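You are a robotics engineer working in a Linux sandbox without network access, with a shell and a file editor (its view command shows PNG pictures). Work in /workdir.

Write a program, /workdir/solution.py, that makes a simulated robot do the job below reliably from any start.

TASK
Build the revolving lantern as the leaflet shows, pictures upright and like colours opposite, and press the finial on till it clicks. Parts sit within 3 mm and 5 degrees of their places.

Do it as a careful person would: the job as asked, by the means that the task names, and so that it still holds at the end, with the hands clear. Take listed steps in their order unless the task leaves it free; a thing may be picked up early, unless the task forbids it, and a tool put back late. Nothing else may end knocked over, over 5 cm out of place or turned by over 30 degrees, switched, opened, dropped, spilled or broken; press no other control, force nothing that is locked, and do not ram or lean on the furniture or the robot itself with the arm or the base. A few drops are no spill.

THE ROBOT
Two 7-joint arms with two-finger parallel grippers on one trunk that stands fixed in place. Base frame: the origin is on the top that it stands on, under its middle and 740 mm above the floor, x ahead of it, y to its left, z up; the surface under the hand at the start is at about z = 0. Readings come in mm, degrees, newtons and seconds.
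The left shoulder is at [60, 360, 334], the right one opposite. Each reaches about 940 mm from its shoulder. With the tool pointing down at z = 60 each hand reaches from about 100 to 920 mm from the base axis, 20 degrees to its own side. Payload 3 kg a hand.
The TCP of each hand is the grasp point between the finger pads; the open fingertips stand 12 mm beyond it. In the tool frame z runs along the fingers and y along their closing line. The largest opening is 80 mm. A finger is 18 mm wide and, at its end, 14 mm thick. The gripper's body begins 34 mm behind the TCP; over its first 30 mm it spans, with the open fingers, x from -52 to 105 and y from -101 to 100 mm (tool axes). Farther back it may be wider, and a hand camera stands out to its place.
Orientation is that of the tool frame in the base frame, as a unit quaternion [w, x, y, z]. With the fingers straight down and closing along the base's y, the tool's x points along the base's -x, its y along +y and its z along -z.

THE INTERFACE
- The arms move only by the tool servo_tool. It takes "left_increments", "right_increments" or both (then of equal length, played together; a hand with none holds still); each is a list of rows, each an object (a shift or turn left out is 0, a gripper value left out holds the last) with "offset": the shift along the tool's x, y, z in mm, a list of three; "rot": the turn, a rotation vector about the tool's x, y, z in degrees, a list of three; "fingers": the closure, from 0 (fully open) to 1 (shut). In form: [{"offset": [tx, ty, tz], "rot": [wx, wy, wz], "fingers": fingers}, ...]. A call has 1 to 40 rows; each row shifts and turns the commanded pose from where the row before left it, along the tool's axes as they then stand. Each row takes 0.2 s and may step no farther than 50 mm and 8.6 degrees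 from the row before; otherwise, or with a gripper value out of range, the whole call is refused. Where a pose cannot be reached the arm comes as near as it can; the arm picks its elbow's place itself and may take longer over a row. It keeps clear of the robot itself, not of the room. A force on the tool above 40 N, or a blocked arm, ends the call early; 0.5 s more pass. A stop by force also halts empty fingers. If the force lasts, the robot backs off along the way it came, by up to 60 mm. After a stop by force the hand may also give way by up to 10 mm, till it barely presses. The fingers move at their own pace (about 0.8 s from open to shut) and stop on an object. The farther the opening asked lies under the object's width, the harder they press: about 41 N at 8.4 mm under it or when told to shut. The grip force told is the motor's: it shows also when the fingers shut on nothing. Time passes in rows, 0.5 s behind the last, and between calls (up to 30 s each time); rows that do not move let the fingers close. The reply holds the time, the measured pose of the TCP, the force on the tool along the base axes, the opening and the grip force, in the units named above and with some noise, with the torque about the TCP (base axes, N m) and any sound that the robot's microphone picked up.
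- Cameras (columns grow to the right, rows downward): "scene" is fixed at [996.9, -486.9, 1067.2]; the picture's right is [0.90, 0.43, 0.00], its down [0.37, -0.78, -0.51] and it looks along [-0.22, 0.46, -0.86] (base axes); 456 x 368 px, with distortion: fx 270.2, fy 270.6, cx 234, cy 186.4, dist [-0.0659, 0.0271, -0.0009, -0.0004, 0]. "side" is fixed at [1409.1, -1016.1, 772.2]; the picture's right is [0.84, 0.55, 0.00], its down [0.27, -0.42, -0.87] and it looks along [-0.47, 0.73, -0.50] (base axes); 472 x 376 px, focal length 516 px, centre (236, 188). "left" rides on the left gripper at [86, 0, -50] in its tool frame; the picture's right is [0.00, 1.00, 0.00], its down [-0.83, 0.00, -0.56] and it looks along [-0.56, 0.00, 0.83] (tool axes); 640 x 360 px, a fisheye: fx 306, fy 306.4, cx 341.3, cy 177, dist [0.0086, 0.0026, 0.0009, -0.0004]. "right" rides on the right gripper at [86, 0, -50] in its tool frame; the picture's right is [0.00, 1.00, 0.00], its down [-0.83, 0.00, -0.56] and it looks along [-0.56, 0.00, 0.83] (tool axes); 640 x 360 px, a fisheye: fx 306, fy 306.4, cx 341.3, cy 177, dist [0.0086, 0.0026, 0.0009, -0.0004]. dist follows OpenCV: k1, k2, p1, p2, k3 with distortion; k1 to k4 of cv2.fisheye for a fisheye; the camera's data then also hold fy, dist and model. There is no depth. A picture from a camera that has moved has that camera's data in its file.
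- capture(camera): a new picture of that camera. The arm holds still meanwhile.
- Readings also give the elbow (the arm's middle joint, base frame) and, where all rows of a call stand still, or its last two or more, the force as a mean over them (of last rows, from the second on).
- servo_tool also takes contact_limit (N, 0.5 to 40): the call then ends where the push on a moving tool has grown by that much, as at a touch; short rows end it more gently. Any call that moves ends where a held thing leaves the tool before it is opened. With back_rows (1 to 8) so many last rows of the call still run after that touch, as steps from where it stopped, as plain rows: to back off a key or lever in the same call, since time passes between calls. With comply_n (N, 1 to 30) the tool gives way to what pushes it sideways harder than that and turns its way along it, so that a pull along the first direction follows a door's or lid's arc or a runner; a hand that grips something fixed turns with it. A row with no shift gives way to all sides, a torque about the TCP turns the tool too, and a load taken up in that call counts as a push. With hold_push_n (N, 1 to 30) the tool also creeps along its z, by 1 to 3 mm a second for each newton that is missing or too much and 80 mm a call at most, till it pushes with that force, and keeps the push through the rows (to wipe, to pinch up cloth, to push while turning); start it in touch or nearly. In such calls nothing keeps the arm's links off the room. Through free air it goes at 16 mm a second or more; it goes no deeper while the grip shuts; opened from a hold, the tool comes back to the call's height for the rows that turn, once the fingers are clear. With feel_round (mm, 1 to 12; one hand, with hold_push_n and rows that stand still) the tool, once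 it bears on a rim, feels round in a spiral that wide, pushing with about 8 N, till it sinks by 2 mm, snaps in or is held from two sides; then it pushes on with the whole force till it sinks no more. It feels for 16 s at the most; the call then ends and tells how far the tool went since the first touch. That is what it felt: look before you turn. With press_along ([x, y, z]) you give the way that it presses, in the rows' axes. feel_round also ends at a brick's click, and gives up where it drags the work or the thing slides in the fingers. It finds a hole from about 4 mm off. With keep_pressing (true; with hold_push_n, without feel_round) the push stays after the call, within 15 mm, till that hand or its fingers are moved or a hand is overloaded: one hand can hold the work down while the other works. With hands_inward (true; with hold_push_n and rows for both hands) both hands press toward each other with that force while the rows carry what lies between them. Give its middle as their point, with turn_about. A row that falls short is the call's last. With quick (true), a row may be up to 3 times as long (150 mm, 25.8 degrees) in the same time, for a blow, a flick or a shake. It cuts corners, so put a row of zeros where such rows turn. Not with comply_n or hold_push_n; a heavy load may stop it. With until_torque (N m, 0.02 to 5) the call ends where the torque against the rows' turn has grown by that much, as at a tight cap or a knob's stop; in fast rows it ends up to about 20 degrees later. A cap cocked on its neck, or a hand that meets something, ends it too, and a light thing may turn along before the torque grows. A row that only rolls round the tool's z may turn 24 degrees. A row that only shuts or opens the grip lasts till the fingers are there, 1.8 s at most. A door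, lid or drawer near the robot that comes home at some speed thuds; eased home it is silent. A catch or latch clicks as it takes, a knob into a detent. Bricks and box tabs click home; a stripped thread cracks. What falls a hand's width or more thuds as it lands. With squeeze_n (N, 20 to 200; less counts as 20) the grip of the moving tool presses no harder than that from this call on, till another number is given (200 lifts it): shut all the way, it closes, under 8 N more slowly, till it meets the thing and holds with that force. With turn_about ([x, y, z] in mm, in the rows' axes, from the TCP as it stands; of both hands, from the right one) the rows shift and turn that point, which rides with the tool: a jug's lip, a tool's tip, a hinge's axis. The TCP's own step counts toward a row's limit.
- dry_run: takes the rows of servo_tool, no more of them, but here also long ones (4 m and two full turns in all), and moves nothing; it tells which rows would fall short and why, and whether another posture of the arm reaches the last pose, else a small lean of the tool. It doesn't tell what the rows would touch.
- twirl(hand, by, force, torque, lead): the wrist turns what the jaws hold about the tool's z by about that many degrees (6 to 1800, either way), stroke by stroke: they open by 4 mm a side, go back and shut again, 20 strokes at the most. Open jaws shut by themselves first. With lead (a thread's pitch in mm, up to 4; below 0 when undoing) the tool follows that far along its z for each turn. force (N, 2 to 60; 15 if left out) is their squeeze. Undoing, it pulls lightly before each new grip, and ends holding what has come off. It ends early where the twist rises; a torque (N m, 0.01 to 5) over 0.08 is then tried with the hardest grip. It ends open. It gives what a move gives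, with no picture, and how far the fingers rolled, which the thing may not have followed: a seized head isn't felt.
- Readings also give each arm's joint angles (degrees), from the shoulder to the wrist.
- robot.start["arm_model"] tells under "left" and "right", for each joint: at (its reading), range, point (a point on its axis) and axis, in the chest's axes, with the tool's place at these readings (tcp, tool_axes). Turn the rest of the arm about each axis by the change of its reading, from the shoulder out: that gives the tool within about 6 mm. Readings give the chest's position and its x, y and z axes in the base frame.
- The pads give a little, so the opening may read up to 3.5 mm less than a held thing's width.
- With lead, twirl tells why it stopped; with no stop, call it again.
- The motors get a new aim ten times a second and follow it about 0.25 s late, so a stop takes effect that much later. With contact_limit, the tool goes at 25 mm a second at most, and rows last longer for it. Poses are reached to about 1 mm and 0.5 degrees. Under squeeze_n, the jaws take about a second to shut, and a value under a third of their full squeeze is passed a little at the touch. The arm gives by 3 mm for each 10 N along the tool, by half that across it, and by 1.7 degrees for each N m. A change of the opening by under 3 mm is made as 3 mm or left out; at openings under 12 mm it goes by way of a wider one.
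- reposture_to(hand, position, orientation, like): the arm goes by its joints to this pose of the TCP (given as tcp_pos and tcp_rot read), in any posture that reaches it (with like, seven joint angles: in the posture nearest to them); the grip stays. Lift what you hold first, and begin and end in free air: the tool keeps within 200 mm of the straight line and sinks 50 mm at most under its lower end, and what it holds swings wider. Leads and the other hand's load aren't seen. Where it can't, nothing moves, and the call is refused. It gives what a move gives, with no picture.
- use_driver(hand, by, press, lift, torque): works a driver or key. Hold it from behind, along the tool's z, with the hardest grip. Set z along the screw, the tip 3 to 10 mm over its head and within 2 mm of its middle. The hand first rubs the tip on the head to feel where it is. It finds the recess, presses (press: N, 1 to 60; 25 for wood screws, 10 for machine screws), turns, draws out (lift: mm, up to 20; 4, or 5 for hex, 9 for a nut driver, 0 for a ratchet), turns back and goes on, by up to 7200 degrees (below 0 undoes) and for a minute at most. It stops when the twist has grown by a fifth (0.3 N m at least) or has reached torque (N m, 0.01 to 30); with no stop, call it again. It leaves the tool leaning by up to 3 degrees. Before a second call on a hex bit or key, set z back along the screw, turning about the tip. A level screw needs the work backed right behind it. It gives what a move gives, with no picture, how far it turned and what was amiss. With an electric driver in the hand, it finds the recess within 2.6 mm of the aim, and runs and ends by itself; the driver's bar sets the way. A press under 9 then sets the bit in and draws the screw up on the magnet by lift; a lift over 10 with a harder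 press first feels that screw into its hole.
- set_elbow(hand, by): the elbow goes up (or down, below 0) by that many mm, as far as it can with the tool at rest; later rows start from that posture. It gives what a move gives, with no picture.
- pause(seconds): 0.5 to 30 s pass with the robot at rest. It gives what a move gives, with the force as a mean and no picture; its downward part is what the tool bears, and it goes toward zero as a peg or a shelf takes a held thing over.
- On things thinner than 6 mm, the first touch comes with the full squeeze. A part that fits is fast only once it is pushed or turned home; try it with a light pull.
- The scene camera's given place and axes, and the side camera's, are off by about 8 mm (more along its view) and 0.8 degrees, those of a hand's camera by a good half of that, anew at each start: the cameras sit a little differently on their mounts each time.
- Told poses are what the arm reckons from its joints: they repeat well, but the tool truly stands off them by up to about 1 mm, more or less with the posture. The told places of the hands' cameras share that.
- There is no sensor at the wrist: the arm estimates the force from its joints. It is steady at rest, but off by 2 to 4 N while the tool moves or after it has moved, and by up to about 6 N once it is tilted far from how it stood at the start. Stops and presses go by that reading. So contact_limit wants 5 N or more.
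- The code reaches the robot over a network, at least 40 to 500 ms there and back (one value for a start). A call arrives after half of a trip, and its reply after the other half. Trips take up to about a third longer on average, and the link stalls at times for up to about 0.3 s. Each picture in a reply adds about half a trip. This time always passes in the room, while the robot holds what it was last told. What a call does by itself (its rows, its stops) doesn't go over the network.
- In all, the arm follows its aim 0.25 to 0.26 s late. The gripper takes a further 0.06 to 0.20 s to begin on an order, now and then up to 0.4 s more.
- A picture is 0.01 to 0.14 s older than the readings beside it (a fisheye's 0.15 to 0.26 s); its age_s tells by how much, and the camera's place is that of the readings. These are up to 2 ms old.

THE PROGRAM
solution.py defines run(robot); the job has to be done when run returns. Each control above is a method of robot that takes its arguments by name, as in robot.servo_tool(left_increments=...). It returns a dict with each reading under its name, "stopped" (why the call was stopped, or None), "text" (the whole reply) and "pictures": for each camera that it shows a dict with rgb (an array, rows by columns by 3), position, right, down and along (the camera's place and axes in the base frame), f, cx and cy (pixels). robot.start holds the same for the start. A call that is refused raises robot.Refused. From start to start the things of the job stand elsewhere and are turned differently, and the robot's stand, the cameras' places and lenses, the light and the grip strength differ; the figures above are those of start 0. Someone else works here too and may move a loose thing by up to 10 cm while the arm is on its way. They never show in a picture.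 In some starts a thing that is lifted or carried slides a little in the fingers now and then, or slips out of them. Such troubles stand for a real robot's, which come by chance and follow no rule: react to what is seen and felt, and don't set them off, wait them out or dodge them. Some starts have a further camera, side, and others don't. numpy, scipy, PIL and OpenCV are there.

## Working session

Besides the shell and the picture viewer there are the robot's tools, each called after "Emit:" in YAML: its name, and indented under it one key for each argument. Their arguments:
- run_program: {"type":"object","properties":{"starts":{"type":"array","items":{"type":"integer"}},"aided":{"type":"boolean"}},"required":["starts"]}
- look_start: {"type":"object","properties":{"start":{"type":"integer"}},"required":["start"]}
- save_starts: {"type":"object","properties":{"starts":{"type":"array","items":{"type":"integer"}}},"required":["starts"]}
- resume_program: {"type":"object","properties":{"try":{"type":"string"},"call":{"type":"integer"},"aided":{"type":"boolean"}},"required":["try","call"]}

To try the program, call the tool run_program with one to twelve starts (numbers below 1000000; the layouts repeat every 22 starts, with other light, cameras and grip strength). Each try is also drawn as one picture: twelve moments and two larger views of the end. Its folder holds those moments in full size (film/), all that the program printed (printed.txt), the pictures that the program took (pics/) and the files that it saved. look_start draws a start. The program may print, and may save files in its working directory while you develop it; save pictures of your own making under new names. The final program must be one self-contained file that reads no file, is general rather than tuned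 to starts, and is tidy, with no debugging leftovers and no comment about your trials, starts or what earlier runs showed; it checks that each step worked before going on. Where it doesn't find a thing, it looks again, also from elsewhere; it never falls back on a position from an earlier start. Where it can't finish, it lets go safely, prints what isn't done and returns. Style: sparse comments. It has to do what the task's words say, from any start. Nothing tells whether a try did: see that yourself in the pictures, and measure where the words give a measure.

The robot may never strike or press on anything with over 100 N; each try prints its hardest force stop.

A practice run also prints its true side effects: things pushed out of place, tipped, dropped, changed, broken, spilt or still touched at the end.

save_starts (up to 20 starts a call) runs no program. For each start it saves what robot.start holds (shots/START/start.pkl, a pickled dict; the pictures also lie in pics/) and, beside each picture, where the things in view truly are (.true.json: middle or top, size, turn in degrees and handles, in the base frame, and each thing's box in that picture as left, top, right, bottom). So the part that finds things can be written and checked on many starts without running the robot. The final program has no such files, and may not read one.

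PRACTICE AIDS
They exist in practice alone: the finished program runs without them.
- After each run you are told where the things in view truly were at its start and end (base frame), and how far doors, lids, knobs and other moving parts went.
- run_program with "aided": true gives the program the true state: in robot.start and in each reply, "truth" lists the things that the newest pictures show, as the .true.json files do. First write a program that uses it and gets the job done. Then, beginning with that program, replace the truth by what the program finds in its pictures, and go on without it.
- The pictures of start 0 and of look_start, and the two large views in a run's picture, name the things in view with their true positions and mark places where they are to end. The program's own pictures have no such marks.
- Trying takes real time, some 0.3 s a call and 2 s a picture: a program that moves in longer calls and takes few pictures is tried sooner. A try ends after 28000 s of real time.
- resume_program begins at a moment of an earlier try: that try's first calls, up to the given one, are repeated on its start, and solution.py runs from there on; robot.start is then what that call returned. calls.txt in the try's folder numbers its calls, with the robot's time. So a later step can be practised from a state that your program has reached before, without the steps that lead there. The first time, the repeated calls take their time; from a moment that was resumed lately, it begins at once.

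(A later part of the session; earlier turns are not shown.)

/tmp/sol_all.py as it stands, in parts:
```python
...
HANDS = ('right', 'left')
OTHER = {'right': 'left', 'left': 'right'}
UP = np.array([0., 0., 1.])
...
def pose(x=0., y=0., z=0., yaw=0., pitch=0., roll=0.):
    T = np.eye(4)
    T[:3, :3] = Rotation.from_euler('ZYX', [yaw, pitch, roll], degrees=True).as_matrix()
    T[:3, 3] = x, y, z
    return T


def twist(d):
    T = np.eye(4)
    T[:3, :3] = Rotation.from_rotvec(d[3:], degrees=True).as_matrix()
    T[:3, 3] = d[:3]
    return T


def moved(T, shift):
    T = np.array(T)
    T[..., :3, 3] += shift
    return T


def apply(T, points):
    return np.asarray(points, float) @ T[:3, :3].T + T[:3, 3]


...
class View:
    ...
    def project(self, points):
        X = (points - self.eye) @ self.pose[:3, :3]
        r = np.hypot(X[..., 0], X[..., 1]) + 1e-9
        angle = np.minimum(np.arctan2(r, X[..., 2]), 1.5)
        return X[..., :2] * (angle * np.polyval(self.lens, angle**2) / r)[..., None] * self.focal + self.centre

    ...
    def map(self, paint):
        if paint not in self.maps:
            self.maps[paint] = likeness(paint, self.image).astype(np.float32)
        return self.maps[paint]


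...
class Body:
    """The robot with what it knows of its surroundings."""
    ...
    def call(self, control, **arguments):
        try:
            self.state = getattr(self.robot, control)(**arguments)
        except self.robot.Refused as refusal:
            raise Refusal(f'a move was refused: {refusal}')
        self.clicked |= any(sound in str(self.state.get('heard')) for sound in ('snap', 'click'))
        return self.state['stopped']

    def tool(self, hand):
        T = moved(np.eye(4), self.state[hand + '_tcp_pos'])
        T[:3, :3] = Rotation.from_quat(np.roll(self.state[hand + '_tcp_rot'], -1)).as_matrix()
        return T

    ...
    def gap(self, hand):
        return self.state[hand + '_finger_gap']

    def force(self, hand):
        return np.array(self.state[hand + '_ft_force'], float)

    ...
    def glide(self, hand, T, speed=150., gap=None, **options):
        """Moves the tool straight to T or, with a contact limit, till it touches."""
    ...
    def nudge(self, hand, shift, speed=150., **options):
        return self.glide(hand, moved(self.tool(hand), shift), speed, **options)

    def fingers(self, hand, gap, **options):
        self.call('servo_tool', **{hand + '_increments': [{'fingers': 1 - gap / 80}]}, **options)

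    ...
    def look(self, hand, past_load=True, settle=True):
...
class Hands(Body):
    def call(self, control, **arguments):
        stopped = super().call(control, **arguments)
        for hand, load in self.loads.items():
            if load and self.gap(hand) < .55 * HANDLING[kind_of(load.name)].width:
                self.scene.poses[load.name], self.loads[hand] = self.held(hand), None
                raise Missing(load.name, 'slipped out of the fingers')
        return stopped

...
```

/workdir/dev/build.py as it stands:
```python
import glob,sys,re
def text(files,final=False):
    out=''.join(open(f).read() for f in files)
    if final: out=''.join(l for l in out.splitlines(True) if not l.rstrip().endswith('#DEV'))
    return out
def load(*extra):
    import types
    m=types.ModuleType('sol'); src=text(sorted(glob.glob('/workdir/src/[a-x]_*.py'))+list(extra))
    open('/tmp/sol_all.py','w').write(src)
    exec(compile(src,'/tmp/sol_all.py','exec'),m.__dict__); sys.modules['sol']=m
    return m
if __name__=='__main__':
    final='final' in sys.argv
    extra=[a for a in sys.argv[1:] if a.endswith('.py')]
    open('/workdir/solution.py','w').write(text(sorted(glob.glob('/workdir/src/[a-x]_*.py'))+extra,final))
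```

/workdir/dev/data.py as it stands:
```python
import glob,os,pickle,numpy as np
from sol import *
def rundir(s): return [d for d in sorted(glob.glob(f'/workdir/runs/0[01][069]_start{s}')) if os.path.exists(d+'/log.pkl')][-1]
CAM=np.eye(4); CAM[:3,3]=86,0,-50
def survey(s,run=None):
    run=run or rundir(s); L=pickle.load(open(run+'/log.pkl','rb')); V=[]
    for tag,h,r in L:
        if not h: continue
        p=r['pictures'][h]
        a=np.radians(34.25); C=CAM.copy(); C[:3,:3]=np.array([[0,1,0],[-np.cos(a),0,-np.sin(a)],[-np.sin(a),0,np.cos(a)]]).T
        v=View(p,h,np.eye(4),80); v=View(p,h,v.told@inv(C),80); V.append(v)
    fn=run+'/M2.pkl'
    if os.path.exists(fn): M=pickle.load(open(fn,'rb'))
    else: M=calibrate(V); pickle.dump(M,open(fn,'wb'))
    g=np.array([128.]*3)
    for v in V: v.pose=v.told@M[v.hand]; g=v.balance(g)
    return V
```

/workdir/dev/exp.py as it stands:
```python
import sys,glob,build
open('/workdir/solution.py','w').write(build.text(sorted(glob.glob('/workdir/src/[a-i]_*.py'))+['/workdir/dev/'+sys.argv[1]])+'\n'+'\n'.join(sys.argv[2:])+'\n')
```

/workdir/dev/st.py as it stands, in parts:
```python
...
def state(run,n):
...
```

```bash
cd /workdir && for i in 2 3 4 5 6 7 8; do echo "== e$i"; cat dev/e$i.py | cut -c1-220; done; for r in 027 028 029 030 031 032 033 034 035; do echo "== $r"; head -c 900 runs/${r}_start39/printed.txt; done
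```

```text
== e2
def log(*a): pass
PLAN = [(1.2,25),(.5,25),(2,25),(3,25),(0,25),(-1,25)]
HAND, SEED = 'left', 1
def run(robot):
    b=Body(robot); h=HAND; g=np.random.default_rng(SEED); np.set_printoptions(precision=1,suppress=True)
    b.nudge(h,(3-PLAN[0][0])*UP,10); P=None
    for over,n in PLAN:
        out=[]
        for i in range(n):
            if P is None: d=np.zeros(6)
            else:
                d=np.r_[g.uniform(-.8,.8,2),0,g.uniform(-1,1,2),0]
                b.nudge(h,5*UP,20)
                G=pose(*P[:3,3])@twist(d)@pose(*-P[:3,3])@P
                b.glide(h,moved(G,-over*UP),15)
            b.call('pause',seconds=1); A,F=b.tool(h),b.force(h)
            if P is None: P=A
            b.fingers(h,26); out.append(f'{(F-b.force(h))[2]:.0f}/{(b.tool(h)-A)[2,3]:.1f}')
            b.glide(h,P,15); b.fingers(h,0)
            if not 4<b.gap(h)<7: print(over,'EJECTED at',i,'gap',b.gap(h),d,*out[-4:]); return
        print(over,'ok',n,*out[-4:])
== e3
def log(*a): pass
PLAN = [(-1.5,20),(3.5,20),(0,20),(-3,20)]
HAND, SEED, GAP = 'left', 1, 1.
def run(robot):
    b=Body(robot); h=HAND; g=np.random.default_rng(SEED); np.set_printoptions(precision=1,suppress=True)
    b.nudge(h,1.8*UP,10); b.fingers(h,26); z=b.tool(h)[2,3]
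    b.nudge(h,-18*UP,15,contact_limit=6); r=b.nudge(h,-16*UP,5,contact_limit=5); print('palm',z-b.tool(h)[2,3],b.force(h),r and r[:40])
    P=moved(b.tool(h),GAP*UP); b.nudge(h,4*UP,5); b.glide(h,P,10); b.fingers(h,0); print(b.gap(h),b.force(h))
    for over,n in PLAN:
        out=[]
        for i in range(n):
            d=np.r_[g.uniform(-.8,.8,2),0,g.uniform(-1,1,2),0]
            b.nudge(h,5*UP,20)
            G=pose(*P[:3,3])@twist(d)@pose(*-P[:3,3])@P
            b.glide(h,moved(G,-over*UP),15)
            b.call('pause',seconds=1); A,F=b.tool(h),b.force(h)
            b.fingers(h,26); out.append(f'{(F-b.force(h))[2]:.0f}/{(b.tool(h)-A)[2,3]:.1f}')
            b.call('pause',seconds=1); b.nudge(h,15*UP,10)
            b.glide(h,P,15); b.fingers(h,0)
            if not 4<b.gap(h)<7: print(over,'EJECTED at',i,'gap',b.gap(h),d,*out[-4:]); return
        print(over,'ok',n,*out[-4:])
== e4
def log(*a): pass
HAND, SEED, GAP = 'left', 1, 1.
def run(robot):
    b=Body(robot); h=HAND; g=np.random.default_rng(SEED); np.set_printoptions(precision=1,suppress=True)
    b.nudge(h,1.8*UP,10); b.fingers(h,26); z=b.tool(h)[2,3]
    b.nudge(h,-18*UP,15,contact_limit=6); r=b.nudge(h,-16*UP,5,contact_limit=5)
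    P=moved(b.tool(h),GAP*UP); b.nudge(h,4*UP,5); b.glide(h,P,10); b.fingers(h,0); print(b.gap(h),b.force(h))
    def shot():
        v=b.look(OTHER[h],settle=False); c=np.array([684,18,50.]); p=v.project(c); r=int(45*306/np.linalg.norm(c-v.eye))
        return cv2.resize(cv2.getRectSubPix(v.rgb,(2*r,2*r),tuple(map(float,p)))[::-1,::-1,::-1],(260,260),interpolation=cv2.INTER_CUBIC)
    rows=[]
    for i in range(6):
        d=np.r_[g.uniform(-.8,.8,2),0,g.uniform(-1,1,2),0]
        b.nudge(h,5*UP,20)
        b.glide(h,moved(pose(*P[:3,3])@twist(d)@pose(*-P[:3,3])@P,1.5*UP),15)
        ims=[shot()]; b.fingers(h,26); ims+=[shot(),shot()]; b.call('pause',seconds=2); ims+=[shot()]; b.nudge(h,15*UP,10); ims+=[shot(),shot()]
        rows.append(np.hstack(ims)); cv2.imwrite('sheet.png',np.vstack(rows[-3:]))
        b.glide(h,P,15,contact_limit=6); b.fingers(h,0)
        if not 4<b.gap(h)<7: print('EJECTED at',i,'gap',b.gap(h),d); return
== e5
def log(*a): pass
PLAN = [(1.2,40),(.5,25),(0,20),(2,25)]
HAND, SEED, C, FIRST, SQ = 'left', 2, (684,18,45.), 1.8, {}
def run(robot):
    b=Body(robot); h=HAND; g=np.random.default_rng(SEED); np.set_printoptions(precision=1,suppress=True)
    b.nudge(h,FIRST*UP,10); P=b.tool(h); b.fingers(h,26); b.glide(h,P,15); b.fingers(h,0,**SQ)
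    def shot():
        v=b.look(OTHER[h],settle=False); c=np.array(C,float); p=v.project(c); r=int(28*306/np.linalg.norm(c-v.eye))
        return cv2.GaussianBlur(cv2.getRectSubPix(v.rgb,(2*r,2*r),tuple(map(float,p))).astype(float),(0,0),1)
    for over,n in PLAN:
        out=[]
        for i in range(n):
            d=np.r_[g.uniform(-.8,.8,2),0,g.uniform(-1.5,1.5,2),0]
            b.nudge(h,5*UP,20)
            b.glide(h,moved(pose(*P[:3,3])@twist(d)@pose(*-P[:3,3])@P,-3*UP),15); b.nudge(h,(3-over)*UP,10)
            F=b.force(h); b.fingers(h,26); A=shot(); b.call('pause',seconds=2); k=(np.abs(A-shot()).max(2)>25).mean()
            out.append(f'{(F-b.force(h))[2]:.0f}'+(f'!{k:.2f}' if k>.01 else ''))
            b.glide(h,P,15); b.fingers(h,0)
            if not 4<b.gap(h)<7: print(over,'EJECTED at',i,'gap',b.gap(h),d,*out); return
        print(over,'ok',n,*out)
== e6
def log(*a): pass
PLAN = [(1.5,30,0),(3,20,0),(2,20,1.5)]
HAND, SEED, C, FIRST, SQ = 'left', 2, (684,18,27.), 1.8, {}
def run(robot):
    b=Body(robot); h=HAND; g=np.random.default_rng(SEED); np.set_printoptions(precision=1,suppress=True)
    b.nudge(h,FIRST*UP,10); b.fingers(h,26); z=b.tool(h)[2,3]
    b.nudge(h,-18*UP,15,contact_limit=6); r=b.nudge(h,-16*UP,5,contact_limit=5); print('palm',z-b.tool(h)[2,3])
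    P=b.tool(h); b.nudge(h,4*UP,2)
    def shot():
        v=b.look(OTHER[h],settle=False); c=np.array(C,float); p=v.project(c); r=int(20*306/np.linalg.norm(c-v.eye))
        return cv2.GaussianBlur(cv2.getRectSubPix(v.rgb,(2*r,2*r),tuple(map(float,p))).astype(float),(0,0),1)
    for over,n,gap in PLAN:
        out=[]
        for i in range(n):
            b.glide(h,moved(P,gap*UP),15); b.fingers(h,0)
            if not 4<b.gap(h)<7: print(over,'EJECTED at',i,'gap',b.gap(h),*out); return
            d=np.r_[g.uniform(-.8,.8,2),0,g.uniform(-1.5,1.5,2),0]
            b.nudge(h,5*UP,20)
            b.glide(h,moved(pose(*P[:3,3])@twist(d)@pose(*-P[:3,3])@P,(gap-over)*UP),15)
            F=b.force(h); b.fingers(h,26); F2=b.force(h); A=shot(); b.nudge(h,5*UP,2); B=shot(); b.call('pause',seconds=1.5); Z=shot()
            k=[(np.abs(X-Z).max(2)>25).mean() for X in (A,B)]
            out.append(f'{(F-b.force(h))[2]:.0f}/{(F2-b.force(h))[2]:.0f}'+(f'!{k[0]:.2f},{k[1]:.2f}' if max(k)>.015 else ''))
        print(over,gap,'ok',n,*out)
== e7
def log(*a): pass
PLAN = [(1.2,0,0,20,30),(1.2,.8,0,20,25),(1.2,0,1.5,20,25),(1.2,.8,1.5,20,25),(1.2,0,0,200,30)]
HAND, SEED, C, FIRST = 'left', 3, (684,18,45.), 1.8
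def run(robot):
    b=Body(robot); h=HAND; g=np.random.default_rng(SEED); np.set_printoptions(precision=1,suppress=True)
    b.nudge(h,FIRST*UP,10); P=b.tool(h); b.fingers(h,26); keep=[]
    def shot():
        v=b.look(OTHER[h],settle=False); c=np.array(C,float); p=v.project(c); r=int(32*306/np.linalg.norm(c-v.eye))
        return cv2.GaussianBlur(cv2.getRectSubPix(v.rgb,(2*r,2*r),tuple(map(float,p))).astype(float),(0,0),.7)
    for over,lat,tilt,sq,n in PLAN:
        out=[]
        for i in range(n):
            b.glide(h,P,15); b.fingers(h,0,squeeze_n=sq)
            if not 4<b.gap(h)<7: print(over,lat,tilt,sq,'EJECTED at',i,*out); return
            d=np.r_[g.uniform(-lat,lat,2),0,g.uniform(-tilt,tilt,2),0]; c=np.array(C)*[1,1,0]+[0,0,30]
            b.nudge(h,4*UP,20)
            b.glide(h,moved(pose(*c)@twist(d)@pose(*-c)@P,-over*UP),10)
            F=b.force(h); b.fingers(h,26); A=shot(); b.call('pause',seconds=2); Z=shot(); k=(np.abs(A-Z).max(2)>28).mean()
            out.append(f'{(F-b.force(h))[2]:.0f}'+(f'!{k:.2f}{d[[0,1,3,4]]}' if k>.01 else ''))
            if k>.01: keep.append(cv2.resize(np.vstack([A,Z])[::-1,::-1,::-1],(200,400))); cv2.imwrite('sheet.png',np.hstack(keep[-8:]))
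        print(over,lat,tilt,sq,'ok',n,*out)
== e8
def log(*a): pass
HAND, SEED, C, FIRST, N = 'left', 4, (684,18,45.), 1.8, 40
def run(robot):
    b=Body(robot); h=HAND; g=np.random.default_rng(SEED); np.set_printoptions(precision=1,suppress=True); keep=[]
    b.nudge(h,FIRST*UP,10); z=b.tool(h)[2,3]; b.fingers(h,0,squeeze_n=20); out=[]
    def shot():
        v=b.look(OTHER[h],settle=False); c=np.array(C,float); p=v.project(c); r=int(32*306/np.linalg.norm(c-v.eye))
        return cv2.GaussianBlur(cv2.getRectSubPix(v.rgb,(2*r,2*r),tuple(map(float,p))),(0,0),.7)
    def save(*ims): keep.append(cv2.resize(np.vstack(ims)[::-1,::-1,::-1],(200,200*len(ims)))); cv2.imwrite('sheet.png',np.hstack(keep[-8:]))
    for i in range(14):
        r=b.nudge(h,-3*UP,10,contact_limit=25); out.append(f'{z-b.tool(h)[2,3]:.1f}:{b.force(h)}')
        if i%2==0: save(shot())
        if r or b.force(h)[2]>33: break
    print(b.gap(h),*out)
== 027
1.2 EJECTED at 0 gap 0.0 [0. 0. 0. 0. 0. 0.] 6/-0.2
== 028
1.2 ok 25 4/-0.1 -0/-0.1 3/-2.0 4/-0.1
0.5 EJECTED at 13 gap 0.0 [ 0.  -0.6  0.   0.9 -0.2  0. ] 0/-0.1 3/-1.4 2/-0.2 -1/0.0
== 029
palm 25.299999999999997 [0.5 1.5 0.6] stopped in row 14 (left hand): the force
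6.0 [1.8 1.  0.8]
-1.5 EJECTED at 0 gap 0.0 [ 0.   0.7  0.  -0.7  0.9  0. ] 0/-0.1
== 030
6.0 [ 1.9  0.3 -0.1]
EJECTED at 2 gap 0.0 [ 0.1 -0.8  0.   0.5  0.1  0. ]
== 031
1.2 EJECTED at 13 gap 0.0 [ 0.6  0.5  0.  -0.3  1.4  0. ] 4 0!0.13 3 2 3 2 3 3 3 3 2 4 -0 3!0.37
== 032
palm 25.10000000000001
1.5 EJECTED at 29 gap 0.0 2/2!0.05,0.00 3/3!0.09,0.00 4/3 3/4 3/3 4/2!0.02,0.00 4/4 4/4 2/2 4/4!0.10,0.00 3/4 5/3 3/3!0.31,0.00 4/5 2/3 4/-0 4/3 5/4 3/0 3/3 4/3 4/4!0.04,0.00 3/3 4/4!0.16,0.00 4/4 4/3 3/3 4/4 4/-0!0.25,0.00
== 033
[ WARN:0@139.530] global loadsave.cpp:1063 imwrite_ Unsupported depth image for selected encoder is fallbacked to CV_8U.
1.2 0 0 20 ok 30 2 2 3 2 3 4 -1 0 3 2 -0 2 3!0.66[0. 0. 0. 0.] 3 1 4 3 4 0 3 2 4 0 3 2 3 2 2 0 1
1.2 0.8 0 20 EJECTED at 3 2 4 -0
== 034
5.8 0.1:[-0.4  1.3  8.5] 0.1:[-0.7  1.5 13. ] 0.3:[-1.7  3.1 18.5] 0.5:[-2.3  4.1 22.7] 0.5:[-3.2  4.2 27.9] 0.9:[-4.3  4.4 31. ] 12.1:[-0.8  2.9 17.4] 12.4:[-1.1  3.  20.4] 20.6:[ 0.2  0.6 14.8] 20.7:[-0.4  0.9 19.4] 26.1:[1.4 1.5 0.4]
== 035
palm 25.10000000000001
2 2 0 ok 40 6 5 6 7 5 7 7 6 7 6 7 7 5 6 8 6 7 8 6 6 6!0.02,0.01 7 6 5!0.00,0.14 7 6 6 6 8 5 7 6 7 6 6 8 8 7 7 8
2 3 1.5 ok 20 5 5 6 6 5 7 6 5 6 6 6 7 6 7 5 7 9 6 6 7
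Traceback (most recent call last):
  File "solution.py", line 1132, in run
    F=b.force(h); b.nudge(h,-more*UP,50,gap=OPEN); F2=b.force(h); A=shot(); b.call('pause',seconds=1); B=shot(); b.nudge(h,(over+more+2-gap)*UP,2); b.call('pause',seconds=1); Z=shot()
                  ~~~~~~~^^^^^^^^^^^^^^^^^^^^^^^^
  File "solution.py", line 1019, in nudge
    return self.glide(hand, moved(self.tool(hand), shift), speed, **options)
           ~~~~~~~~~~^^^^^^^^^^^^^^^^^^^^^^^^^^^^^^^^^^^^^^^^^^^^^
```

```bash
cd /workdir && cat dev/mock.py; grep -h "JOB spindle" /tmp/mock*.txt runs/02[0-6]*/log.txt | sort | uniq -c | sort -k8 -n | cut -c1-100
```

```text
# kinematic dry run of the whole plan, no pictures
import build,sys
build.load('/workdir/dev/hooks.py')
from data import *
import sol,time
from feas2 import scene
LOG=[]
sol.log=lambda *a: LOG.append(' '.join(map(str,a)))
sol.checkpoint=lambda *a: None
def clutter(s):
    fn=rundir(s)+'/clutter.pkl'
    if not os.path.exists(fn): pickle.dump([tuple(c) for c in Maps(survey(s),scene(s).solids(),(500,920),(-560,560)).clutter()],open(fn,'wb'))
    return [Solid(*c) for c in pickle.load(open(fn,'rb'))]
class Rob:
    class Refused(Exception): pass
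class Mock(Builder):
    def __init__(self,s):
        r=Rob(); r.start=pickle.load(open(f'/workdir/shots/{s%22}/start.pkl','rb')); super().__init__(r); self.scene=scene(s%22)
        if s>=22:
            g=np.random.default_rng(s)
            for _ in range(200):
                n=LOOSE[g.integers(8)]; d=np.r_[g.uniform(-70,70,2),0]; T=moved(self.scene.poses[n],d)
                b=cover(solids_of(n,T))
                if 480<b[:,0].min() and b[:,0].max()<925 and clearances(self.scene.solids([n]+self.scene.riders(n)),b).min()>12: self.scene.move(n,T); LOG.append(f'MOVED {n} {d}'); break
        self.q={h:self.posture(h,*PARKING) for h in HANDS}; self.g=dict.fromkeys(HANDS,80.); self.homes=dict(self.scene.poses)
        P=sorted(self.parts('panel'),key=lambda n:self.scene.poses[n][0,3]); self.yellow={P[1],P[3]}; self.n=0; self.clutter=clutter(s%22); self.room=(99,)
    def tool(self,h): return self.arms[h].frames(self.q[h])[0,7]
    def joints(self,h): return self.q[h]
    def gap(self,h): return self.g[h]
    def call(self,control,**k):
        self.n+=1
        if control=='reposture_to': self.q[k['hand']]=self.arms[k['hand']].from_readings(k['like'])
    def glide(self,h,T,*a,**k):
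        self.n+=1; q=self.arms[h].follow(self.q[h][None],T[None],6)[0]
        if np.isnan(q[0]): LOG.append(f'SHORTFALL {h} {T[:3,3]}'); raise Failed('falls short')
        self.q[h]=q; c=clearances(self.scene.solids(),self.arms[h].balls(q)).min(); self.room=min(self.room,(round(float(c)),LOG[-1][:18]))
    def fingers(self,h,g,**k): self.g[h]=g or HANDLING[kind_of(self.target)].width
    def grasp(self,g): self.target=g.name; super().grasp(g)
    def locate(self,*a): pass
    def seek(self,*a): pass
    def check(self,*a): pass
    def find_finial(self,*a): pass
    def press(self,*a): self.clicked=True
    def sight(self,h,*a,**k): return self.loads[h[0]].in_hand
if __name__=='__main__':
  for s in map(int,sys.argv[1:]):
    LOG.clear(); b=Mock(s); t=time.time(); end='ok'
    try: b.build(); b.withdraw()
    except Failed as e: end=f'FAILED {e}'
    open(f'/tmp/mock{s}.txt','w').write('\n'.join(LOG))
    out=[]
    for l in LOG:
        w=l.split()
        if w[0]=='JOB': out.append(f'{w[1][:2]}{w[2][0]}{w[6]}:{w[4].lstrip("0")}')
        elif w[0] in('DRAG','STROKE','TROUBLE','SHORTFALL','MOVED'): out.append('<'+' '.join(w if w[0]!='STROKE' else [w[0],w[2][:4]]+w[-4:])[:60]+'>')
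        elif w[0]=='RAKE': out.append(f'<RAKE {w[1]} {float(w[2]):.2f}>')
        elif w[:2]==['NOTE','witness']: out.append('w'+w[2].lstrip('0'))
        elif w[0]=='ROUTE' and (w[2]!='25' or int(w[3])>3): out.append(f'[m{w[2]}/{w[3]}]')
        elif w[0]=='carry': out.append('<carry>')
    print(s,end,b.room,f'{time.time()-t:.0f}s',' '.join(out),flush=True)
      1 JOB spindle left 0 0.75 tilt -20
      1 JOB spindle left 0 0.76 tilt -20
      1 JOB spindle left 0 0.77 tilt -20
      1 JOB spindle left 0 0.79 tilt -20
      1 JOB spindle left 0 0.74 tilt -10
      1 JOB spindle left 0 0.8 tilt -10
      1 JOB spindle left 0 0.81 tilt -10
      1 JOB spindle left 0 0.85 tilt -10
      1 JOB spindle left 0 0.86 tilt -10
      3 JOB spindle left 0 0.83 tilt -10
      3 JOB spindle left 0 0.84 tilt -10
      4 JOB spindle left 0 0.79 tilt -10
      1 JOB spindle left 0 0.76 tilt 30
      1 JOB spindle right 0 0.77 tilt 30
      2 JOB spindle right 0 0.78 tilt 30
      2 JOB spindle right 0 0.8 tilt 30
      2 JOB spindle right 0 0.81 tilt 30
      4 JOB spindle right 0 0.79 tilt 30
      4 JOB spindle right 0 0.84 tilt 30
      7 JOB spindle right 0 0.83 tilt 30
```

```bash
cd /workdir && grep -n -A42 "JOB spindle" runs/026_start42/log.txt | cut -c1-170 | tail -22; grep -n -B2 -A8 "^  \[17[01] " runs/026_start42/log.txt | cut -c1-170; grep -n "^17[01] " runs/026_start42/calls.txt | cut -c1-200; sed -n 168,173p runs/026_start42/calls.txt | cut -c1-200
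```

```text
316-ROUTE right 25 2
317-  [155 230.6] repos r  p[735.8  46.3 173.6] F[-0.9  1.6 -1.1] M[-0.02 -0.13 -0.28] g5.1  
318-  [156 231.5] repos r  p[739.1  14.9 140.5] F[-1.1  0.2  0.8] M[ 0.08  0.02 -0.1 ] g5.1  
319-NOTE witness 0.6 [  0.   233.83 135.  ]
320-ROUTE left 25 2
321-  [157 234.4] repos l  p[757.3 138.1 248.2] F[-0.3 -3.2  0.4] M[ 0.38 -0.08  0.31] g80.0  
322-  [158 235.4] repos l  p[739.1 149.1 197.6] F[-0.9 -1.5  0.7] M[ 0.48 -0.19  0.46] g80.0  
323-  [159 236.4] pause l  p[739.1 148.8 197.6] F[-1.  -1.4  0.8] M[ 0.48 -0.19  0.46] g80.0  
324-  view 34 right
325-  view 35 left
326-  fit 115 lantern v[34] share 0.93 d[-0.55 -1.37 -0.4  -0.05 -0.01  0.11] at [738.69  13.08  -0.4 ] yaw -0.4 lean 0.0
327-  fit 116 lantern v[34] share 0.93 d[-0.55 -1.37 -0.41 -0.05 -0.01  0.11] at [738.69  13.09  -0.41] yaw -0.4 lean 0.1
328-  fit 117 lantern v[35] share 0.93 d[-0.48  0.67 -0.23  0.02 -0.01 -0.03] at [738.22  13.76  -0.62] yaw -0.5 lean 0.0
329-  fit 118 spindle v[34, 35] share 0.70 d[-0.83 -1.76 -0.82  0.2  -0.24 -0.12] at [741.16  13.77  66.71] yaw 30.0 lean 0.4
330-  fit 119 spindle v[34, 35] share 0.08 d[-1.11 -0.01  1.77 -0.01 -0.22  0.  ] at [740.86  16.38  40.6 ] yaw 30.0 lean 0.2
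331-  fit 120 spindle v[34, 35] share 0.09 d[-1.29  0.1   2.   -0.02 -1.03  0.01] at [741.89  17.6   44.51] yaw 30.0 lean 1.0
332-  fit 121 spindle v[34, 35] share 0.10 d[-0.06  0.03 -2.83 -0.01  1.9   0.  ] at [736.13  11.75  52.1 ] yaw 30.0 lean 1.9
333-  fit 122 spindle v[34, 35] share 0.11 d[-1.16 -1.08  0.49  0.1   0.13 -0.06] at [740.91  14.65  53.73] yaw 30.0 lean 0.2
334-  fit 123 spindle v[34, 35] share 0.28 d[-1.79 -1.58 -1.48  0.17  0.28 -0.1 ] at [740.88  13.78  59.76] yaw 30.0 lean 0.4
335-  fit 124 spindle v[34, 35] share 0.32 d[-0.53 -1.63  0.41  0.17  0.01 -0.1 ] at [741.07  13.9   61.48] yaw 30.0 lean 0.3
336-  fit 125 spindle v[34, 35] share 0.68 d[-1.22 -1.75 -0.94  0.21  0.14 -0.12] at [741.01  13.62  67.01] yaw 30.0 lean 0.3
337-  fit 126 spindle v[34, 35] share 0.70 d[ 0.66 -1.76  2.5   0.19  0.36 -0.11] at [740.88  13.52  67.09] yaw 30.0 lean 0.5
377-  fit 157 spindle v[38, 39] share 0.42 d[ 2.51  0.38  3.61 -0.03  0.04  0.01] at [739.08  13.68  32.25] yaw 29.9 lean 0.1
378-   SHORT spindle 0.43101658459494274 [0.46 0.38]
379:  [171 247.1] servo r  p[737.1  14.7  95.1] F[-1.1  0.   0.9] M[ 0.13 -0.01 -0.2 ] g26.1  
380-  [172 248.5] servo r  p[737.1  14.5 140.7] F[-0.8  0.6  0.1] M[-0.14 -0.01 -0.26] g26.1  
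381-  [173 249.5] pause r  p[737.3  14.5 140.9] F[-0.9  0.7  0.3] M[-0.18  0.   -0.27] g26.1  
382-  view 40 right
383-  view 41 left
384-  fit 158 lantern v[40] share 0.96 d[ 0.08 -0.15 -0.13 -0.02 -0.01  0.02] at [738.64  13.14  -0.4 ] yaw -0.5 lean 0.0
385-  fit 159 lantern v[40] share 0.96 d[ 0.12 -0.13 -0.2  -0.07 -0.02  0.  ] at [738.69  13.16  -0.48] yaw -0.5 lean 0.1
386-  fit 160 lantern v[41] share 0.92 d[-0.49  0.6  -0.19  0.02 -0.01 -0.03] at [738.16  13.75  -0.59] yaw -0.5 lean 0.0
387-  fit 161 spindle v[40, 41] share 0.77 d[ 0.18  0.57  0.31 -0.18 -0.01 -0.  ] at [738.79  13.75  23.95] yaw 30.0 lean 0.2
170:170 245.1 s capture
171:171 247.1 s servo_tool
168 244.9 s pause
169 245.0 s capture
170 245.1 s capture
171 247.1 s servo_tool
172 248.5 s servo_tool
173 249.5 s pause
```

```bash
cd /workdir && cat > dev/e10.py <<'E'
def log(*a): pass
PLAN = [(1.2,2.5,12),(-1,2.5,25)]
HAND, SEED, C, FIRST, OPEN = 'right', 5, (738.8,13.7,27.), 0, 14
def run(robot):
    b=Body(robot); h=HAND; g=np.random.default_rng(SEED); np.set_printoptions(precision=1,suppress=True); keep=[]
    def shot():
        v=b.look(OTHER[h],settle=False); c=np.array(C,float)+[0,0,35]; p=v.project(c); r=int(50*306/np.linalg.norm(c-v.eye))
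        return cv2.GaussianBlur(cv2.getRectSubPix(v.rgb,(2*r,2*r),tuple(map(float,p))),(0,0),.7)
    def save(*ims): keep.append(cv2.resize(np.vstack(ims)[::-1,::-1,::-1],(250,250*len(ims)))); cv2.imwrite('sheet.png',np.hstack(keep[-6:]))
    b.nudge(h,FIRST*UP,10); P=b.tool(h); A=shot(); b.fingers(h,OPEN); z=P[2,3]
    b.nudge(h,-20*UP,15,contact_limit=6); out=[]
    for i in range(12):
        b.nudge(h,-1*UP,5); out.append(f'{z-b.tool(h)[2,3]:.1f}{b.force(h)}')
        if b.force(h)[2]>7: break
    print(*out); D=z-b.tool(h)[2,3]; B=shot(); b.nudge(h,6*UP,2); save(A,B,shot())
    if 'ONLY' in globals(): return
E
python dev/exp.py e10.py
```

```text
(no output)
```

Emit:
resume_program:
  try: "026_start42"
  call: 170

```text
start 42: the program ran to its end; ended at 264 s after 19 calls; force stops 0; side effects: none; picture: runs/036_start42/film.png
truly, at the start (base frame, mm): lantern base middle [737.0, 15.0, 11.0], turned 89.0 degrees; lantern light middle [878.0, -51.0, 9.0], turned -69.0 degrees; spindle middle [708.0, 139.0, 47.0], turned 66.0 degrees; paper drum middle [887.0, 97.0, 36.0], turned 122.0 degrees; grooved post middle [725.0, 176.0, 73.0], turned 66.0 degrees; grooved post middle [741.0, 212.0, 73.0], turned 66.0 degrees; grooved post middle [757.0, 249.0, 73.0], turned 66.0 degrees; grooved post middle [773.0, 285.0, 73.0], turned 66.0 degrees; yellow lantern panel middle [817.0, 433.0, 63.0], turned 101.0 degrees; pink lantern panel middle [784.0, 427.0, 63.0], turned 101.0 degrees; yellow lantern panel middle [747.0, 420.0, 63.0], turned 101.0 degrees; pink lantern panel middle [709.0, 413.0, 63.0], turned 101.0 degrees; top frame middle [841.0, -395.0, 14.0], turned 1.0 degrees; lantern roof middle [753.0, -187.0, 31.0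], turned -85.0 degrees; finial middle [888.0, 223.0, 9.0], turned -118.0 degrees; beater middle [405.0, -194.0, 63.0], turned -90.0 degrees
truly, at the end (base frame, mm): lantern base middle [737.0, 15.0, 11.0], turned 89.0 degrees; lantern light middle [738.0, 15.0, 27.0], turned -128.0 degrees; spindle middle [738.0, 16.0, 65.0], turned 30.0 degrees; paper drum middle [887.0, 97.0, 36.0], turned 122.0 degrees; grooved post middle [725.0, 176.0, 73.0], turned 66.0 degrees; grooved post middle [741.0, 212.0, 73.0], turned 66.0 degrees; grooved post middle [757.0, 249.0, 73.0], turned 66.0 degrees; grooved post middle [774.0, 285.0, 73.0], turned 66.0 degrees; yellow lantern panel middle [817.0, 433.0, 63.0], turned 101.0 degrees; pink lantern panel middle [784.0, 427.0, 63.0], turned 101.0 degrees; yellow lantern panel middle [747.0, 420.0, 63.0], turned 101.0 degrees; pink lantern panel middle [709.0, 413.0, 63.0], turned 101.0 degrees; top frame middle [841.0, -395.0, 14.0], turned 1.0 degrees; lantern roof middle [753.0, -187.0, 31.0], turned -85.0 degrees; finial middle [888.0, 223.0, 9.0], turned -118.0 degrees; post stand middle [741.0, 212.0, 9.0], turned 66.0 degrees
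23.9[-1.   1.2  1.4] 24.5[-0.8  0.9  1.4] 25.8[-0.7  0.8  1.4] 26.6[-0.4  0.5  1.1] 26.4[-0.5  0.5  1.2] 27.5[-0.5  0.6  1.2] 28.5[-0.8  0.8  1.3] 29.7[-0.8  0.9  1.2] 30.6[-0.4  0.9  1.3] 31.6[-0.9  0.8  1.4] 32.8[-0.5  0.9  1.4] 33.9[-0.5  1.1  1.4]
```

View /workdir/runs/036_start42/sheet.png

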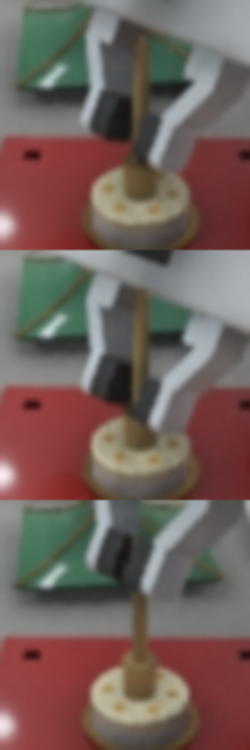

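```bash
cd /workdir && cat > dev/e10.py <<'E'
def log(*a): pass
PLAN = [(1.2,2.5,8),(-1,2.5,25)]
HAND, SEED, C, FIRST, OPEN, SPEED = 'right', 5, (738.8,13.7,27.), 0, 14, 200
def run(robot):
    b=Body(robot); h=HAND; g=np.random.default_rng(SEED); np.set_printoptions(precision=1,suppress=True); keep=[]
    def shot():
        v=b.look(OTHER[h],settle=False); c=np.array(C,float)+[0,0,25]; p=v.project(c); r=int(45*306/np.linalg.norm(c-v.eye))
        return cv2.GaussianBlur(cv2.getRectSubPix(v.rgb,(2*r,2*r),tuple(map(float,p))),(0,0),.7)
    def save(*ims): keep.append(cv2.resize(np.vstack(ims[::-1])[::-1,::-1,::-1],(220,220*len(ims)))); cv2.imwrite('sheet.png',np.hstack(keep[-7:]))
    b.nudge(h,FIRST*UP,10); P=b.tool(h); A=shot(); b.fingers(h,OPEN); c=np.array(C,float)
    top=np.r_[C[:2],105]; K=moved(P,top-apply(P,(0,0,-34))+3*np.tan(np.arccos(-P[2,2]))*UP)
    b.glide(h,moved(K,4*UP),25); out=[]
    for i in range(12):
        b.nudge(h,-1*UP,5); out.append(f'{(K-b.tool(h))[2,3]:.1f}{b.force(h)}')
        if b.force(h)[2]>7: break
    print(*out); B=shot(); b.nudge(h,6*UP,2); save(A,B,shot())
    for over,press,n in PLAN:
        out=[]
        for i in range(n):
            b.glide(h,P,30); b.fingers(h,0)
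            if not 4<b.gap(h)<7: print(over,press,'EJECTED at',i,'gap',b.gap(h),*out); return
            d=np.r_[g.uniform(-.6,.6,2),0,g.uniform(-1,1,2),0]
            b.nudge(h,5*UP,20)
            b.glide(h,moved(pose(*c)@twist(d)@pose(*-c)@P,-over*UP),15)
            T=b.tool(h); shift=(K[:3,3]-press*UP-T[:3,3])@T[:3,:3]
            r=b.call('servo_tool',**{h+'_increments':[{'fingers':1-OPEN/80},{'offset':shift.tolist()}]})
            F2=b.force(h); A=shot(); b.call('pause',seconds=1); B=shot(); b.nudge(h,(press+3)*UP,2); b.call('pause',seconds=1); Z=shot()
            k=[(np.abs(X.astype(int)-Y).max(2)>28)[:len(X)//2].mean() for X,Y in ((A,B),(B,Z))]
            out.append(f'{(F2-b.force(h))[2]:.0f}'+'S'*bool(r)+(f'!{k[0]:.2f},{k[1]:.2f}' if k[0]>.015 or k[1]>.08 else ''))
            if '!' in out[-1] or i==0: save(A,B,Z)
        print(over,press,'ok',n,*out)
E
python dev/exp.py e10.py
```

```text
(no output)
```

Emit:
resume_program:
  try: "026_start42"
  call: 170

```text
start 42: the program ran to its end; ended at 392 s after 128 calls; force stops 1, the hardest at 40 N; side effects: none; picture: runs/037_start42/film.png
truly, at the start (base frame, mm): lantern base middle [737.0, 15.0, 11.0], turned 89.0 degrees; lantern light middle [878.0, -51.0, 9.0], turned -69.0 degrees; spindle middle [708.0, 139.0, 47.0], turned 66.0 degrees; paper drum middle [887.0, 97.0, 36.0], turned 122.0 degrees; grooved post middle [725.0, 176.0, 73.0], turned 66.0 degrees; grooved post middle [741.0, 212.0, 73.0], turned 66.0 degrees; grooved post middle [757.0, 249.0, 73.0], turned 66.0 degrees; grooved post middle [773.0, 285.0, 73.0], turned 66.0 degrees; yellow lantern panel middle [817.0, 433.0, 63.0], turned 101.0 degrees; pink lantern panel middle [784.0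, 427.0, 63.0], turned 101.0 degrees; yellow lantern panel middle [747.0, 420.0, 63.0], turned 101.0 degrees; pink lantern panel middle [709.0, 413.0, 63.0], turned 101.0 degrees; top frame middle [841.0, -395.0, 14.0], turned 1.0 degrees; lantern roof middle [753.0, -187.0, 31.0], turned -85.0 degrees; finial middle [888.0, 223.0, 9.0], turned -118.0 degrees; beater middle [405.0, -194.0, 63.0], turned -90.0 degrees
truly, at the end (base frame, mm): lantern base middle [738.0, 15.0, 11.0], turned 89.0 degrees; lantern light middle [737.0, 15.0, 27.0], turned -127.0 degrees; spindle middle [608.0, -62.0, 6.0], turned -139.0 degrees; paper drum middle [887.0, 97.0, 36.0], turned 122.0 degrees; grooved post middle [725.0, 176.0, 73.0], turned 66.0 degrees; grooved post middle [741.0, 212.0, 73.0], turned 66.0 degrees; grooved post middle [757.0, 249.0, 73.0], turned 66.0 degrees; grooved post middle [774.0, 285.0, 73.0], turned 66.0 degrees; yellow lantern panel middle [817.0, 433.0, 63.0], turned 101.0 degrees; pink lantern panel middle [784.0, 427.0, 63.0], turned 101.0 degrees; yellow lantern panel middle [747.0, 420.0, 63.0], turned 101.0 degrees; pink lantern panel middle [709.0, 413.0, 63.0], turned 101.0 degrees; top frame middle [841.0, -395.0, 14.0], turned 1.0 degrees; lantern roof middle [753.0, -187.0, 31.0], turned -85.0 degrees; finial middle [888.0, 223.0, 9.0], turned -118.0 degrees; post stand middle [741.0, 212.0, 9.0], turned 66.0 degrees
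-3.3[-1.6  0.6  1.5] -2.4[-1.5  0.6  1.7] -1.2[-1.7  0.5  1.5] -0.5[-2.   0.4  1.6] 0.7[-1.6  0.5  1.7] 1.3[-1.6  0.4  2.6] 1.4[-1.8  0.7  4.4] 1.4[-1.9  0.6  5.9] 1.4[-2.   0.5  7.3]
1.2 2.5 ok 8 5 3 5 4 5 2S 2 5
-1 2.5 EJECTED at 2 gap 0.0 2 2
```

```bash
cd /workdir && cat > dev/e11.py <<'E'
def log(*a): pass
HAND, C = 'right', (738.8,13.7,27.)
def run(robot):
    b=Body(robot); h=HAND; np.set_printoptions(precision=1,suppress=True); keep=[]
    def shot():
        v=b.look(OTHER[h],settle=False); c=np.array(C,float)+[0,0,35]; p=v.project(c); r=int(55*306/np.linalg.norm(c-v.eye))
        keep.append(cv2.resize(cv2.getRectSubPix(v.rgb,(2*r,2*r),tuple(map(float,p)))[::-1,::-1,::-1],(220,220),interpolation=cv2.INTER_CUBIC))
        k=keep+[keep[0]*0]*(-len(keep)%6); cv2.imwrite('sheet.png',np.vstack([np.hstack(k[i:i+6]) for i in range(0,len(k),6)]))
    def st(tag): print(tag,b.state['time_s'],'gap',b.gap(h),'f',b.state[h+'_gripper_force'],'z',round(b.tool(h)[2,3],1),b.force(h))
    P=b.tool(h); st('start'); b.nudge(h,8*UP,10); shot()
    for gap in (2,5.5):
        b.fingers(h,gap); st(f'ask {gap}'); shot()
    print(b.state['text'][:300])
    b.glide(h,P,10)
    for gap in (5.9,5.6,5.3,5.05):
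        b.fingers(h,16); b.fingers(h,gap); b.call('pause',seconds=1); st(f'from16 {gap}'); b.nudge(h,6*UP,10); shot(); b.glide(h,P,10)
        out=[]
        for i in range(5):
            b.nudge(h,-2*UP,10); out.append(f'{(P-b.tool(h))[2,3]:.1f}:{b.force(h)[2]}')
            if b.force(h)[2]>18: break
        print(*out); b.nudge(h,max(b.force(h)[2]-4,0)*.4*UP,10); b.fingers(h,16); b.glide(h,P,20)
E
python dev/exp.py e11.py
```

```text
(no output)
```

Emit:
resume_program:
  try: "026_start42"
  call: 170

```text
start 42: the program crashed; ended at 290 s after 41 calls; force stops 0; side effects: lt spindle is still touched; picture: runs/038_start42/film.png
truly, at the start (base frame, mm): lantern base middle [737.0, 15.0, 11.0], turned 89.0 degrees; lantern light middle [878.0, -51.0, 9.0], turned -69.0 degrees; spindle middle [708.0, 139.0, 47.0], turned 66.0 degrees; paper drum middle [887.0, 97.0, 36.0], turned 122.0 degrees; grooved post middle [725.0, 176.0, 73.0], turned 66.0 degrees; grooved post middle [741.0, 212.0, 73.0], turned 66.0 degrees; grooved post middle [757.0, 249.0, 73.0], turned 66.0 degrees; grooved post middle [773.0, 285.0, 73.0], turned 66.0 degrees; yellow lantern panel middle [817.0, 433.0, 63.0], turned 101.0 degrees; pink lantern panel middle [784.0, 427.0, 63.0], turned 101.0 degrees; yellow lantern panel middle [747.0, 420.0, 63.0], turned 101.0 degrees; pink lantern panel middle [709.0, 413.0, 63.0], turned 101.0 degrees; top frame middle [841.0, -395.0, 14.0], turned 1.0 degrees; lantern roof middle [753.0, -187.0, 31.0], turned -85.0 degrees; finial middle [888.0, 223.0, 9.0], turned -118.0 degrees; beater middle [405.0, -194.0, 63.0], turned -90.0 degrees
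truly, at the end (base frame, mm): lantern base middle [737.0, 15.0, 11.0], turned 89.0 degrees; lantern light middle [738.0, 14.0, 27.0], turned -127.0 degrees; spindle middle [738.0, 14.0, 65.0], turned 30.0 degrees; paper drum middle [887.0, 97.0, 36.0], turned 122.0 degrees; grooved post middle [725.0, 176.0, 73.0], turned 66.0 degrees; grooved post middle [741.0, 212.0, 73.0], turned 66.0 degrees; grooved post middle [757.0, 249.0, 73.0], turned 66.0 degrees; grooved post middle [774.0, 285.0, 73.0], turned 66.0 degrees; yellow lantern panel middle [817.0, 433.0, 63.0], turned 101.0 degrees; pink lantern panel middle [784.0, 427.0, 63.0], turned 101.0 degrees; yellow lantern panel middle [747.0, 420.0, 63.0], turned 101.0 degrees; pink lantern panel middle [709.0, 413.0, 63.0], turned 101.0 degrees; top frame middle [841.0, -395.0, 14.0], turned 1.0 degrees; lantern roof middle [753.0, -187.0, 31.0], turned -85.0 degrees; finial middle [888.0, 223.0, 9.0], turned -118.0 degrees; post stand middle [741.0, 212.0, 9.0], turned 66.0 degrees
start 245.1 gap 5.1 f 43.3 z 97.9 [-1.3 -0.5  4. ]
ask 2 247.9 gap 5.5 f 23.1 z 103.2 [ 0.4  0.7 -1.7]
ask 5.5 249.4 gap 5.5 f 4.6 z 103.2 [ 0.4  0.6 -1.6]
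time_s: 249.4
left_tcp_pos: [739.0, 148.4, 197.7]
left_tcp_rot: [0.159, 0.69, 0.687, -0.161]
left_ft_force: [-0.9, -1.6, 0.6]
left_mean force: [-0.98, -1.49, 0.71]
left_moment: [0.48, -0.2, 0.46]
left_finger_gap: 80.0
left_gripper_force: 0.0
left_joint angles: [11.9, 34.6, 0.6, 91.4, 32.2, 52.9, -97
from16 5.9 254.6 gap 5.9 f 1.3 z 101.0 [ 0.8  0.5 -0.8]
1.5:1.5 4.0:1.8 5.5:2.1 7.9:1.9 9.8:1.3
from16 5.6 268.4 gap 5.9 f 0.6 z 97.9 [-0.8  0.5 -1.6]
2.2:0.9 3.9:1.6 5.6:1.0 7.5:2.5 10.1:1.7
from16 5.3 286.2 gap 5.9 f 0.6 z 97.9 [-0.3  0.5 -0.6]
Traceback (most recent call last):
  File "solution.py", line 1127, in run
    b.fingers(h,16); b.fingers(h,gap); b.call('pause',seconds=1); st(f'from16 {gap}'); b.nudge(h,6*UP,10); shot(); b.glide(h,P,10)
                                                                                                                   ~~~~~~~^^^^^^^^
  File "solution.py", line 1014, in glide
    raise Failed(f'the {hand} arm was stopped: {stopped}')
<run_path>.Failed: the right arm was stopped: stopped in row 4 (right hand): the held thing left the tool; the commanded pose is now the measured one
```

View /workdir/runs/038_start42/sheet.png

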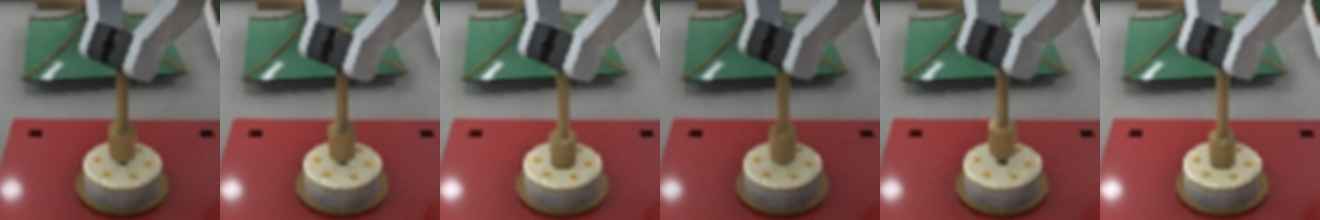

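```bash
cd /workdir && cat runs/038_start42/calls.txt | tail -45 | head -20; grep -n "left the tool" runs/*/text.txt | head
```

```text
167 243.9 s servo_tool
168 244.9 s pause
169 245.0 s capture
170 245.1 s capture
171 246.5 s servo_tool
172 246.6 s capture
173 247.9 s servo_tool
174 248.0 s capture
175 249.4 s servo_tool
176 249.5 s capture
177 250.7 s servo_tool
178 252.1 s servo_tool
179 253.1 s servo_tool
180 254.6 s pause
181 255.8 s servo_tool
182 255.8 s capture
183 257.3 s servo_tool
184 258.2 s servo_tool
185 259.2 s servo_tool
186 260.0 s servo_tool
runs/019_start2/text.txt:818:stopped (right hand): the held thing left the tool; the commanded pose is now the measured one
runs/026_start43/text.txt:1144:stopped in row 3 (left hand): the held thing left the tool; the commanded pose is now the measured one
```

```bash
cd /workdir && grep -A32 "JOB spindle" runs/026_start42/log.txt | grep "^  \[" | cut -c1-120 | head -14; grep -A32 "JOB spindle" runs/026_start39/log.txt | grep "^  \[" | cut -c1-120 | head -14
cat > dev/e12.py <<'E'
def log(*a): pass
def run(robot):
    b=Body(robot); h=min(HANDS,key=lambda h:b.tool(h)[2,3])
    def st(): return f"{b.gap(h)}/{b.state[h+'_gripper_force']}"
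    for gap in (5.8,5.5,5.3,5.1,4.9,4.7,4.4):
        out=[]
        for i in range(4):
            b.fingers(h,16); t=b.state['time_s']; b.fingers(h,gap); out.append(st()+f"({b.state['time_s']-t:.1f})")
        b.call('pause',seconds=1); out.append(st()); out.append('| firm:')
        for i in range(3):
            b.fingers(h,0); t=b.state['time_s']; b.fingers(h,gap); out.append(st()+f"({b.state['time_s']-t:.1f})")
        b.call('pause',seconds=1); out.append(st())
        print(gap,*out)
E
python dev/exp.py e12.py
```

```text
  [143 214.6] repos l  p[726.9 359.9 344.3] F[ 0.6 -2.6  0.8] M[ 0.38 -0.07  0.23] g80.0  
  [144 216.4] repos l  p[519.2 469.8 440.2] F[ 2.3 -0.6 -0.8] M[0.18 0.12 0.15] g80.0  
  [145 217.5] servo r  p[737.9  13.6  83.6] F[-0.3 -0.6  0.7] M[-0.04  0.03 -0.03] g25.7  
  [146 219.1] repos r  p[707.7  83.4  95.4] F[-0.5 -1.3  0.4] M[ 0.27 -0.29 -0.07] g25.7  
  [147 220.8] repos r  p[709.8 138.4 140.5] F[ 0.3  0.  -1.1] M[ 0.19  0.07 -0.26] g25.7  
  [148 221.8] pause r  p[709.8 138.2 140.4] F[ 0.3  0.1 -1. ] M[ 0.2   0.07 -0.26] g25.7  
  [150 223.3] servo r  p[710.9 137.8 108.4] F[-0.5  0.4  0.5] M[ 0.21 -0.1  -0.25] g25.7  
  [151 225.1] servo r {'contact_limit': 8} p[709.9 138.2  80.4] F[-0.2  0.9  1.6] M[-0.07  0.04 -0.15] g25.7  
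  [152 226.2] servo r  p[709.9 138.2  80.3] F[-0.2  0.9  1.4] M[-0.07  0.08 -0.15] g5.1  
  [153 227.8] servo r  p[709.6 138.6 104.4] F[0.2 0.6 0.1] M[-0.04  0.02 -0.21] g5.1  
  [154 228.9] servo r  p[709.7 138.8 140.1] F[-0.1  0.3 -0.3] M[ 0.19 -0.04 -0.21] g5.1  
  [155 230.6] repos r  p[735.8  46.3 173.6] F[-0.9  1.6 -1.1] M[-0.02 -0.13 -0.28] g5.1  
  [156 231.5] repos r  p[739.1  14.9 140.5] F[-1.1  0.2  0.8] M[ 0.08  0.02 -0.1 ] g5.1  
  [157 234.4] repos l  p[757.3 138.1 248.2] F[-0.3 -3.2  0.4] M[ 0.38 -0.08  0.31] g80.0  
  [117 215.2] repos r  p[ 520.  -469.9  440.7] F[ 1.9 -1.6  0. ] M[0.21 0.28 0.1 ] g42.1  
  [118 216.6] servo l  p[684.5  19.3  82.5] F[-0.8  1.2  0.1] M[-0.06 -0.36 -0.15] g26.4  
  [119 218.5] repos l  p[756.7 155.  139.5] F[ 1.2  0.8 -0.2] M[-0.08 -0.18 -0.24] g26.4  
  [120 219.8] pause l  p[756.7 154.8 139.4] F[ 1.1  0.5 -0.1] M[-0.07 -0.2  -0.24] g26.4  
  [122 221.9] servo l  p[756.8 155.7 107.9] F[0.7 0.9 0.6] M[-0.07 -0.16 -0.02] g26.4  
  [123 223.9] servo l {'contact_limit': 8} p[756.8 155.5  78.9] F[0.3 1.1 0.6] M[ 0.03 -0.19  0.06] g26.4  
  [124 225.4] servo l  p[756.7 155.5  78.8] F[0.2 1.3 0.6] M[ 0.02 -0.2   0.06] g5.5  
  [125 227.2] servo l  p[756.4 155.8 103.1] F[0.5 0.9 0.1] M[-0.06 -0.1  -0.12] g5.5  
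  [126 228.7] servo l  p[756.3 155.8 138.7] F[0.4 1.4 0.1] M[-0.12 -0.08 -0.19] g5.5  
  [127 230.5] repos l  p[705.9  51.1 173.2] F[0.5 0.5 0.1] M[-0.2  -0.12 -0.16] g5.4  
  [128 231.8] repos l  p[684.1  18.4 139.9] F[0.  0.9 0. ] M[-0.01 -0.09  0.06] g5.4  
  [129 234.6] repos r  p[ 683.8 -136.   172. ] F[-0.2 -1.  -2.7] M[ 0.14 -0.08 -0.05] g42.1  
  [130 236.0] pause r  p[ 683.9 -136.6  172.5] F[-0.1 -1.  -2.7] M[ 0.14 -0.08 -0.04] g42.1  
```

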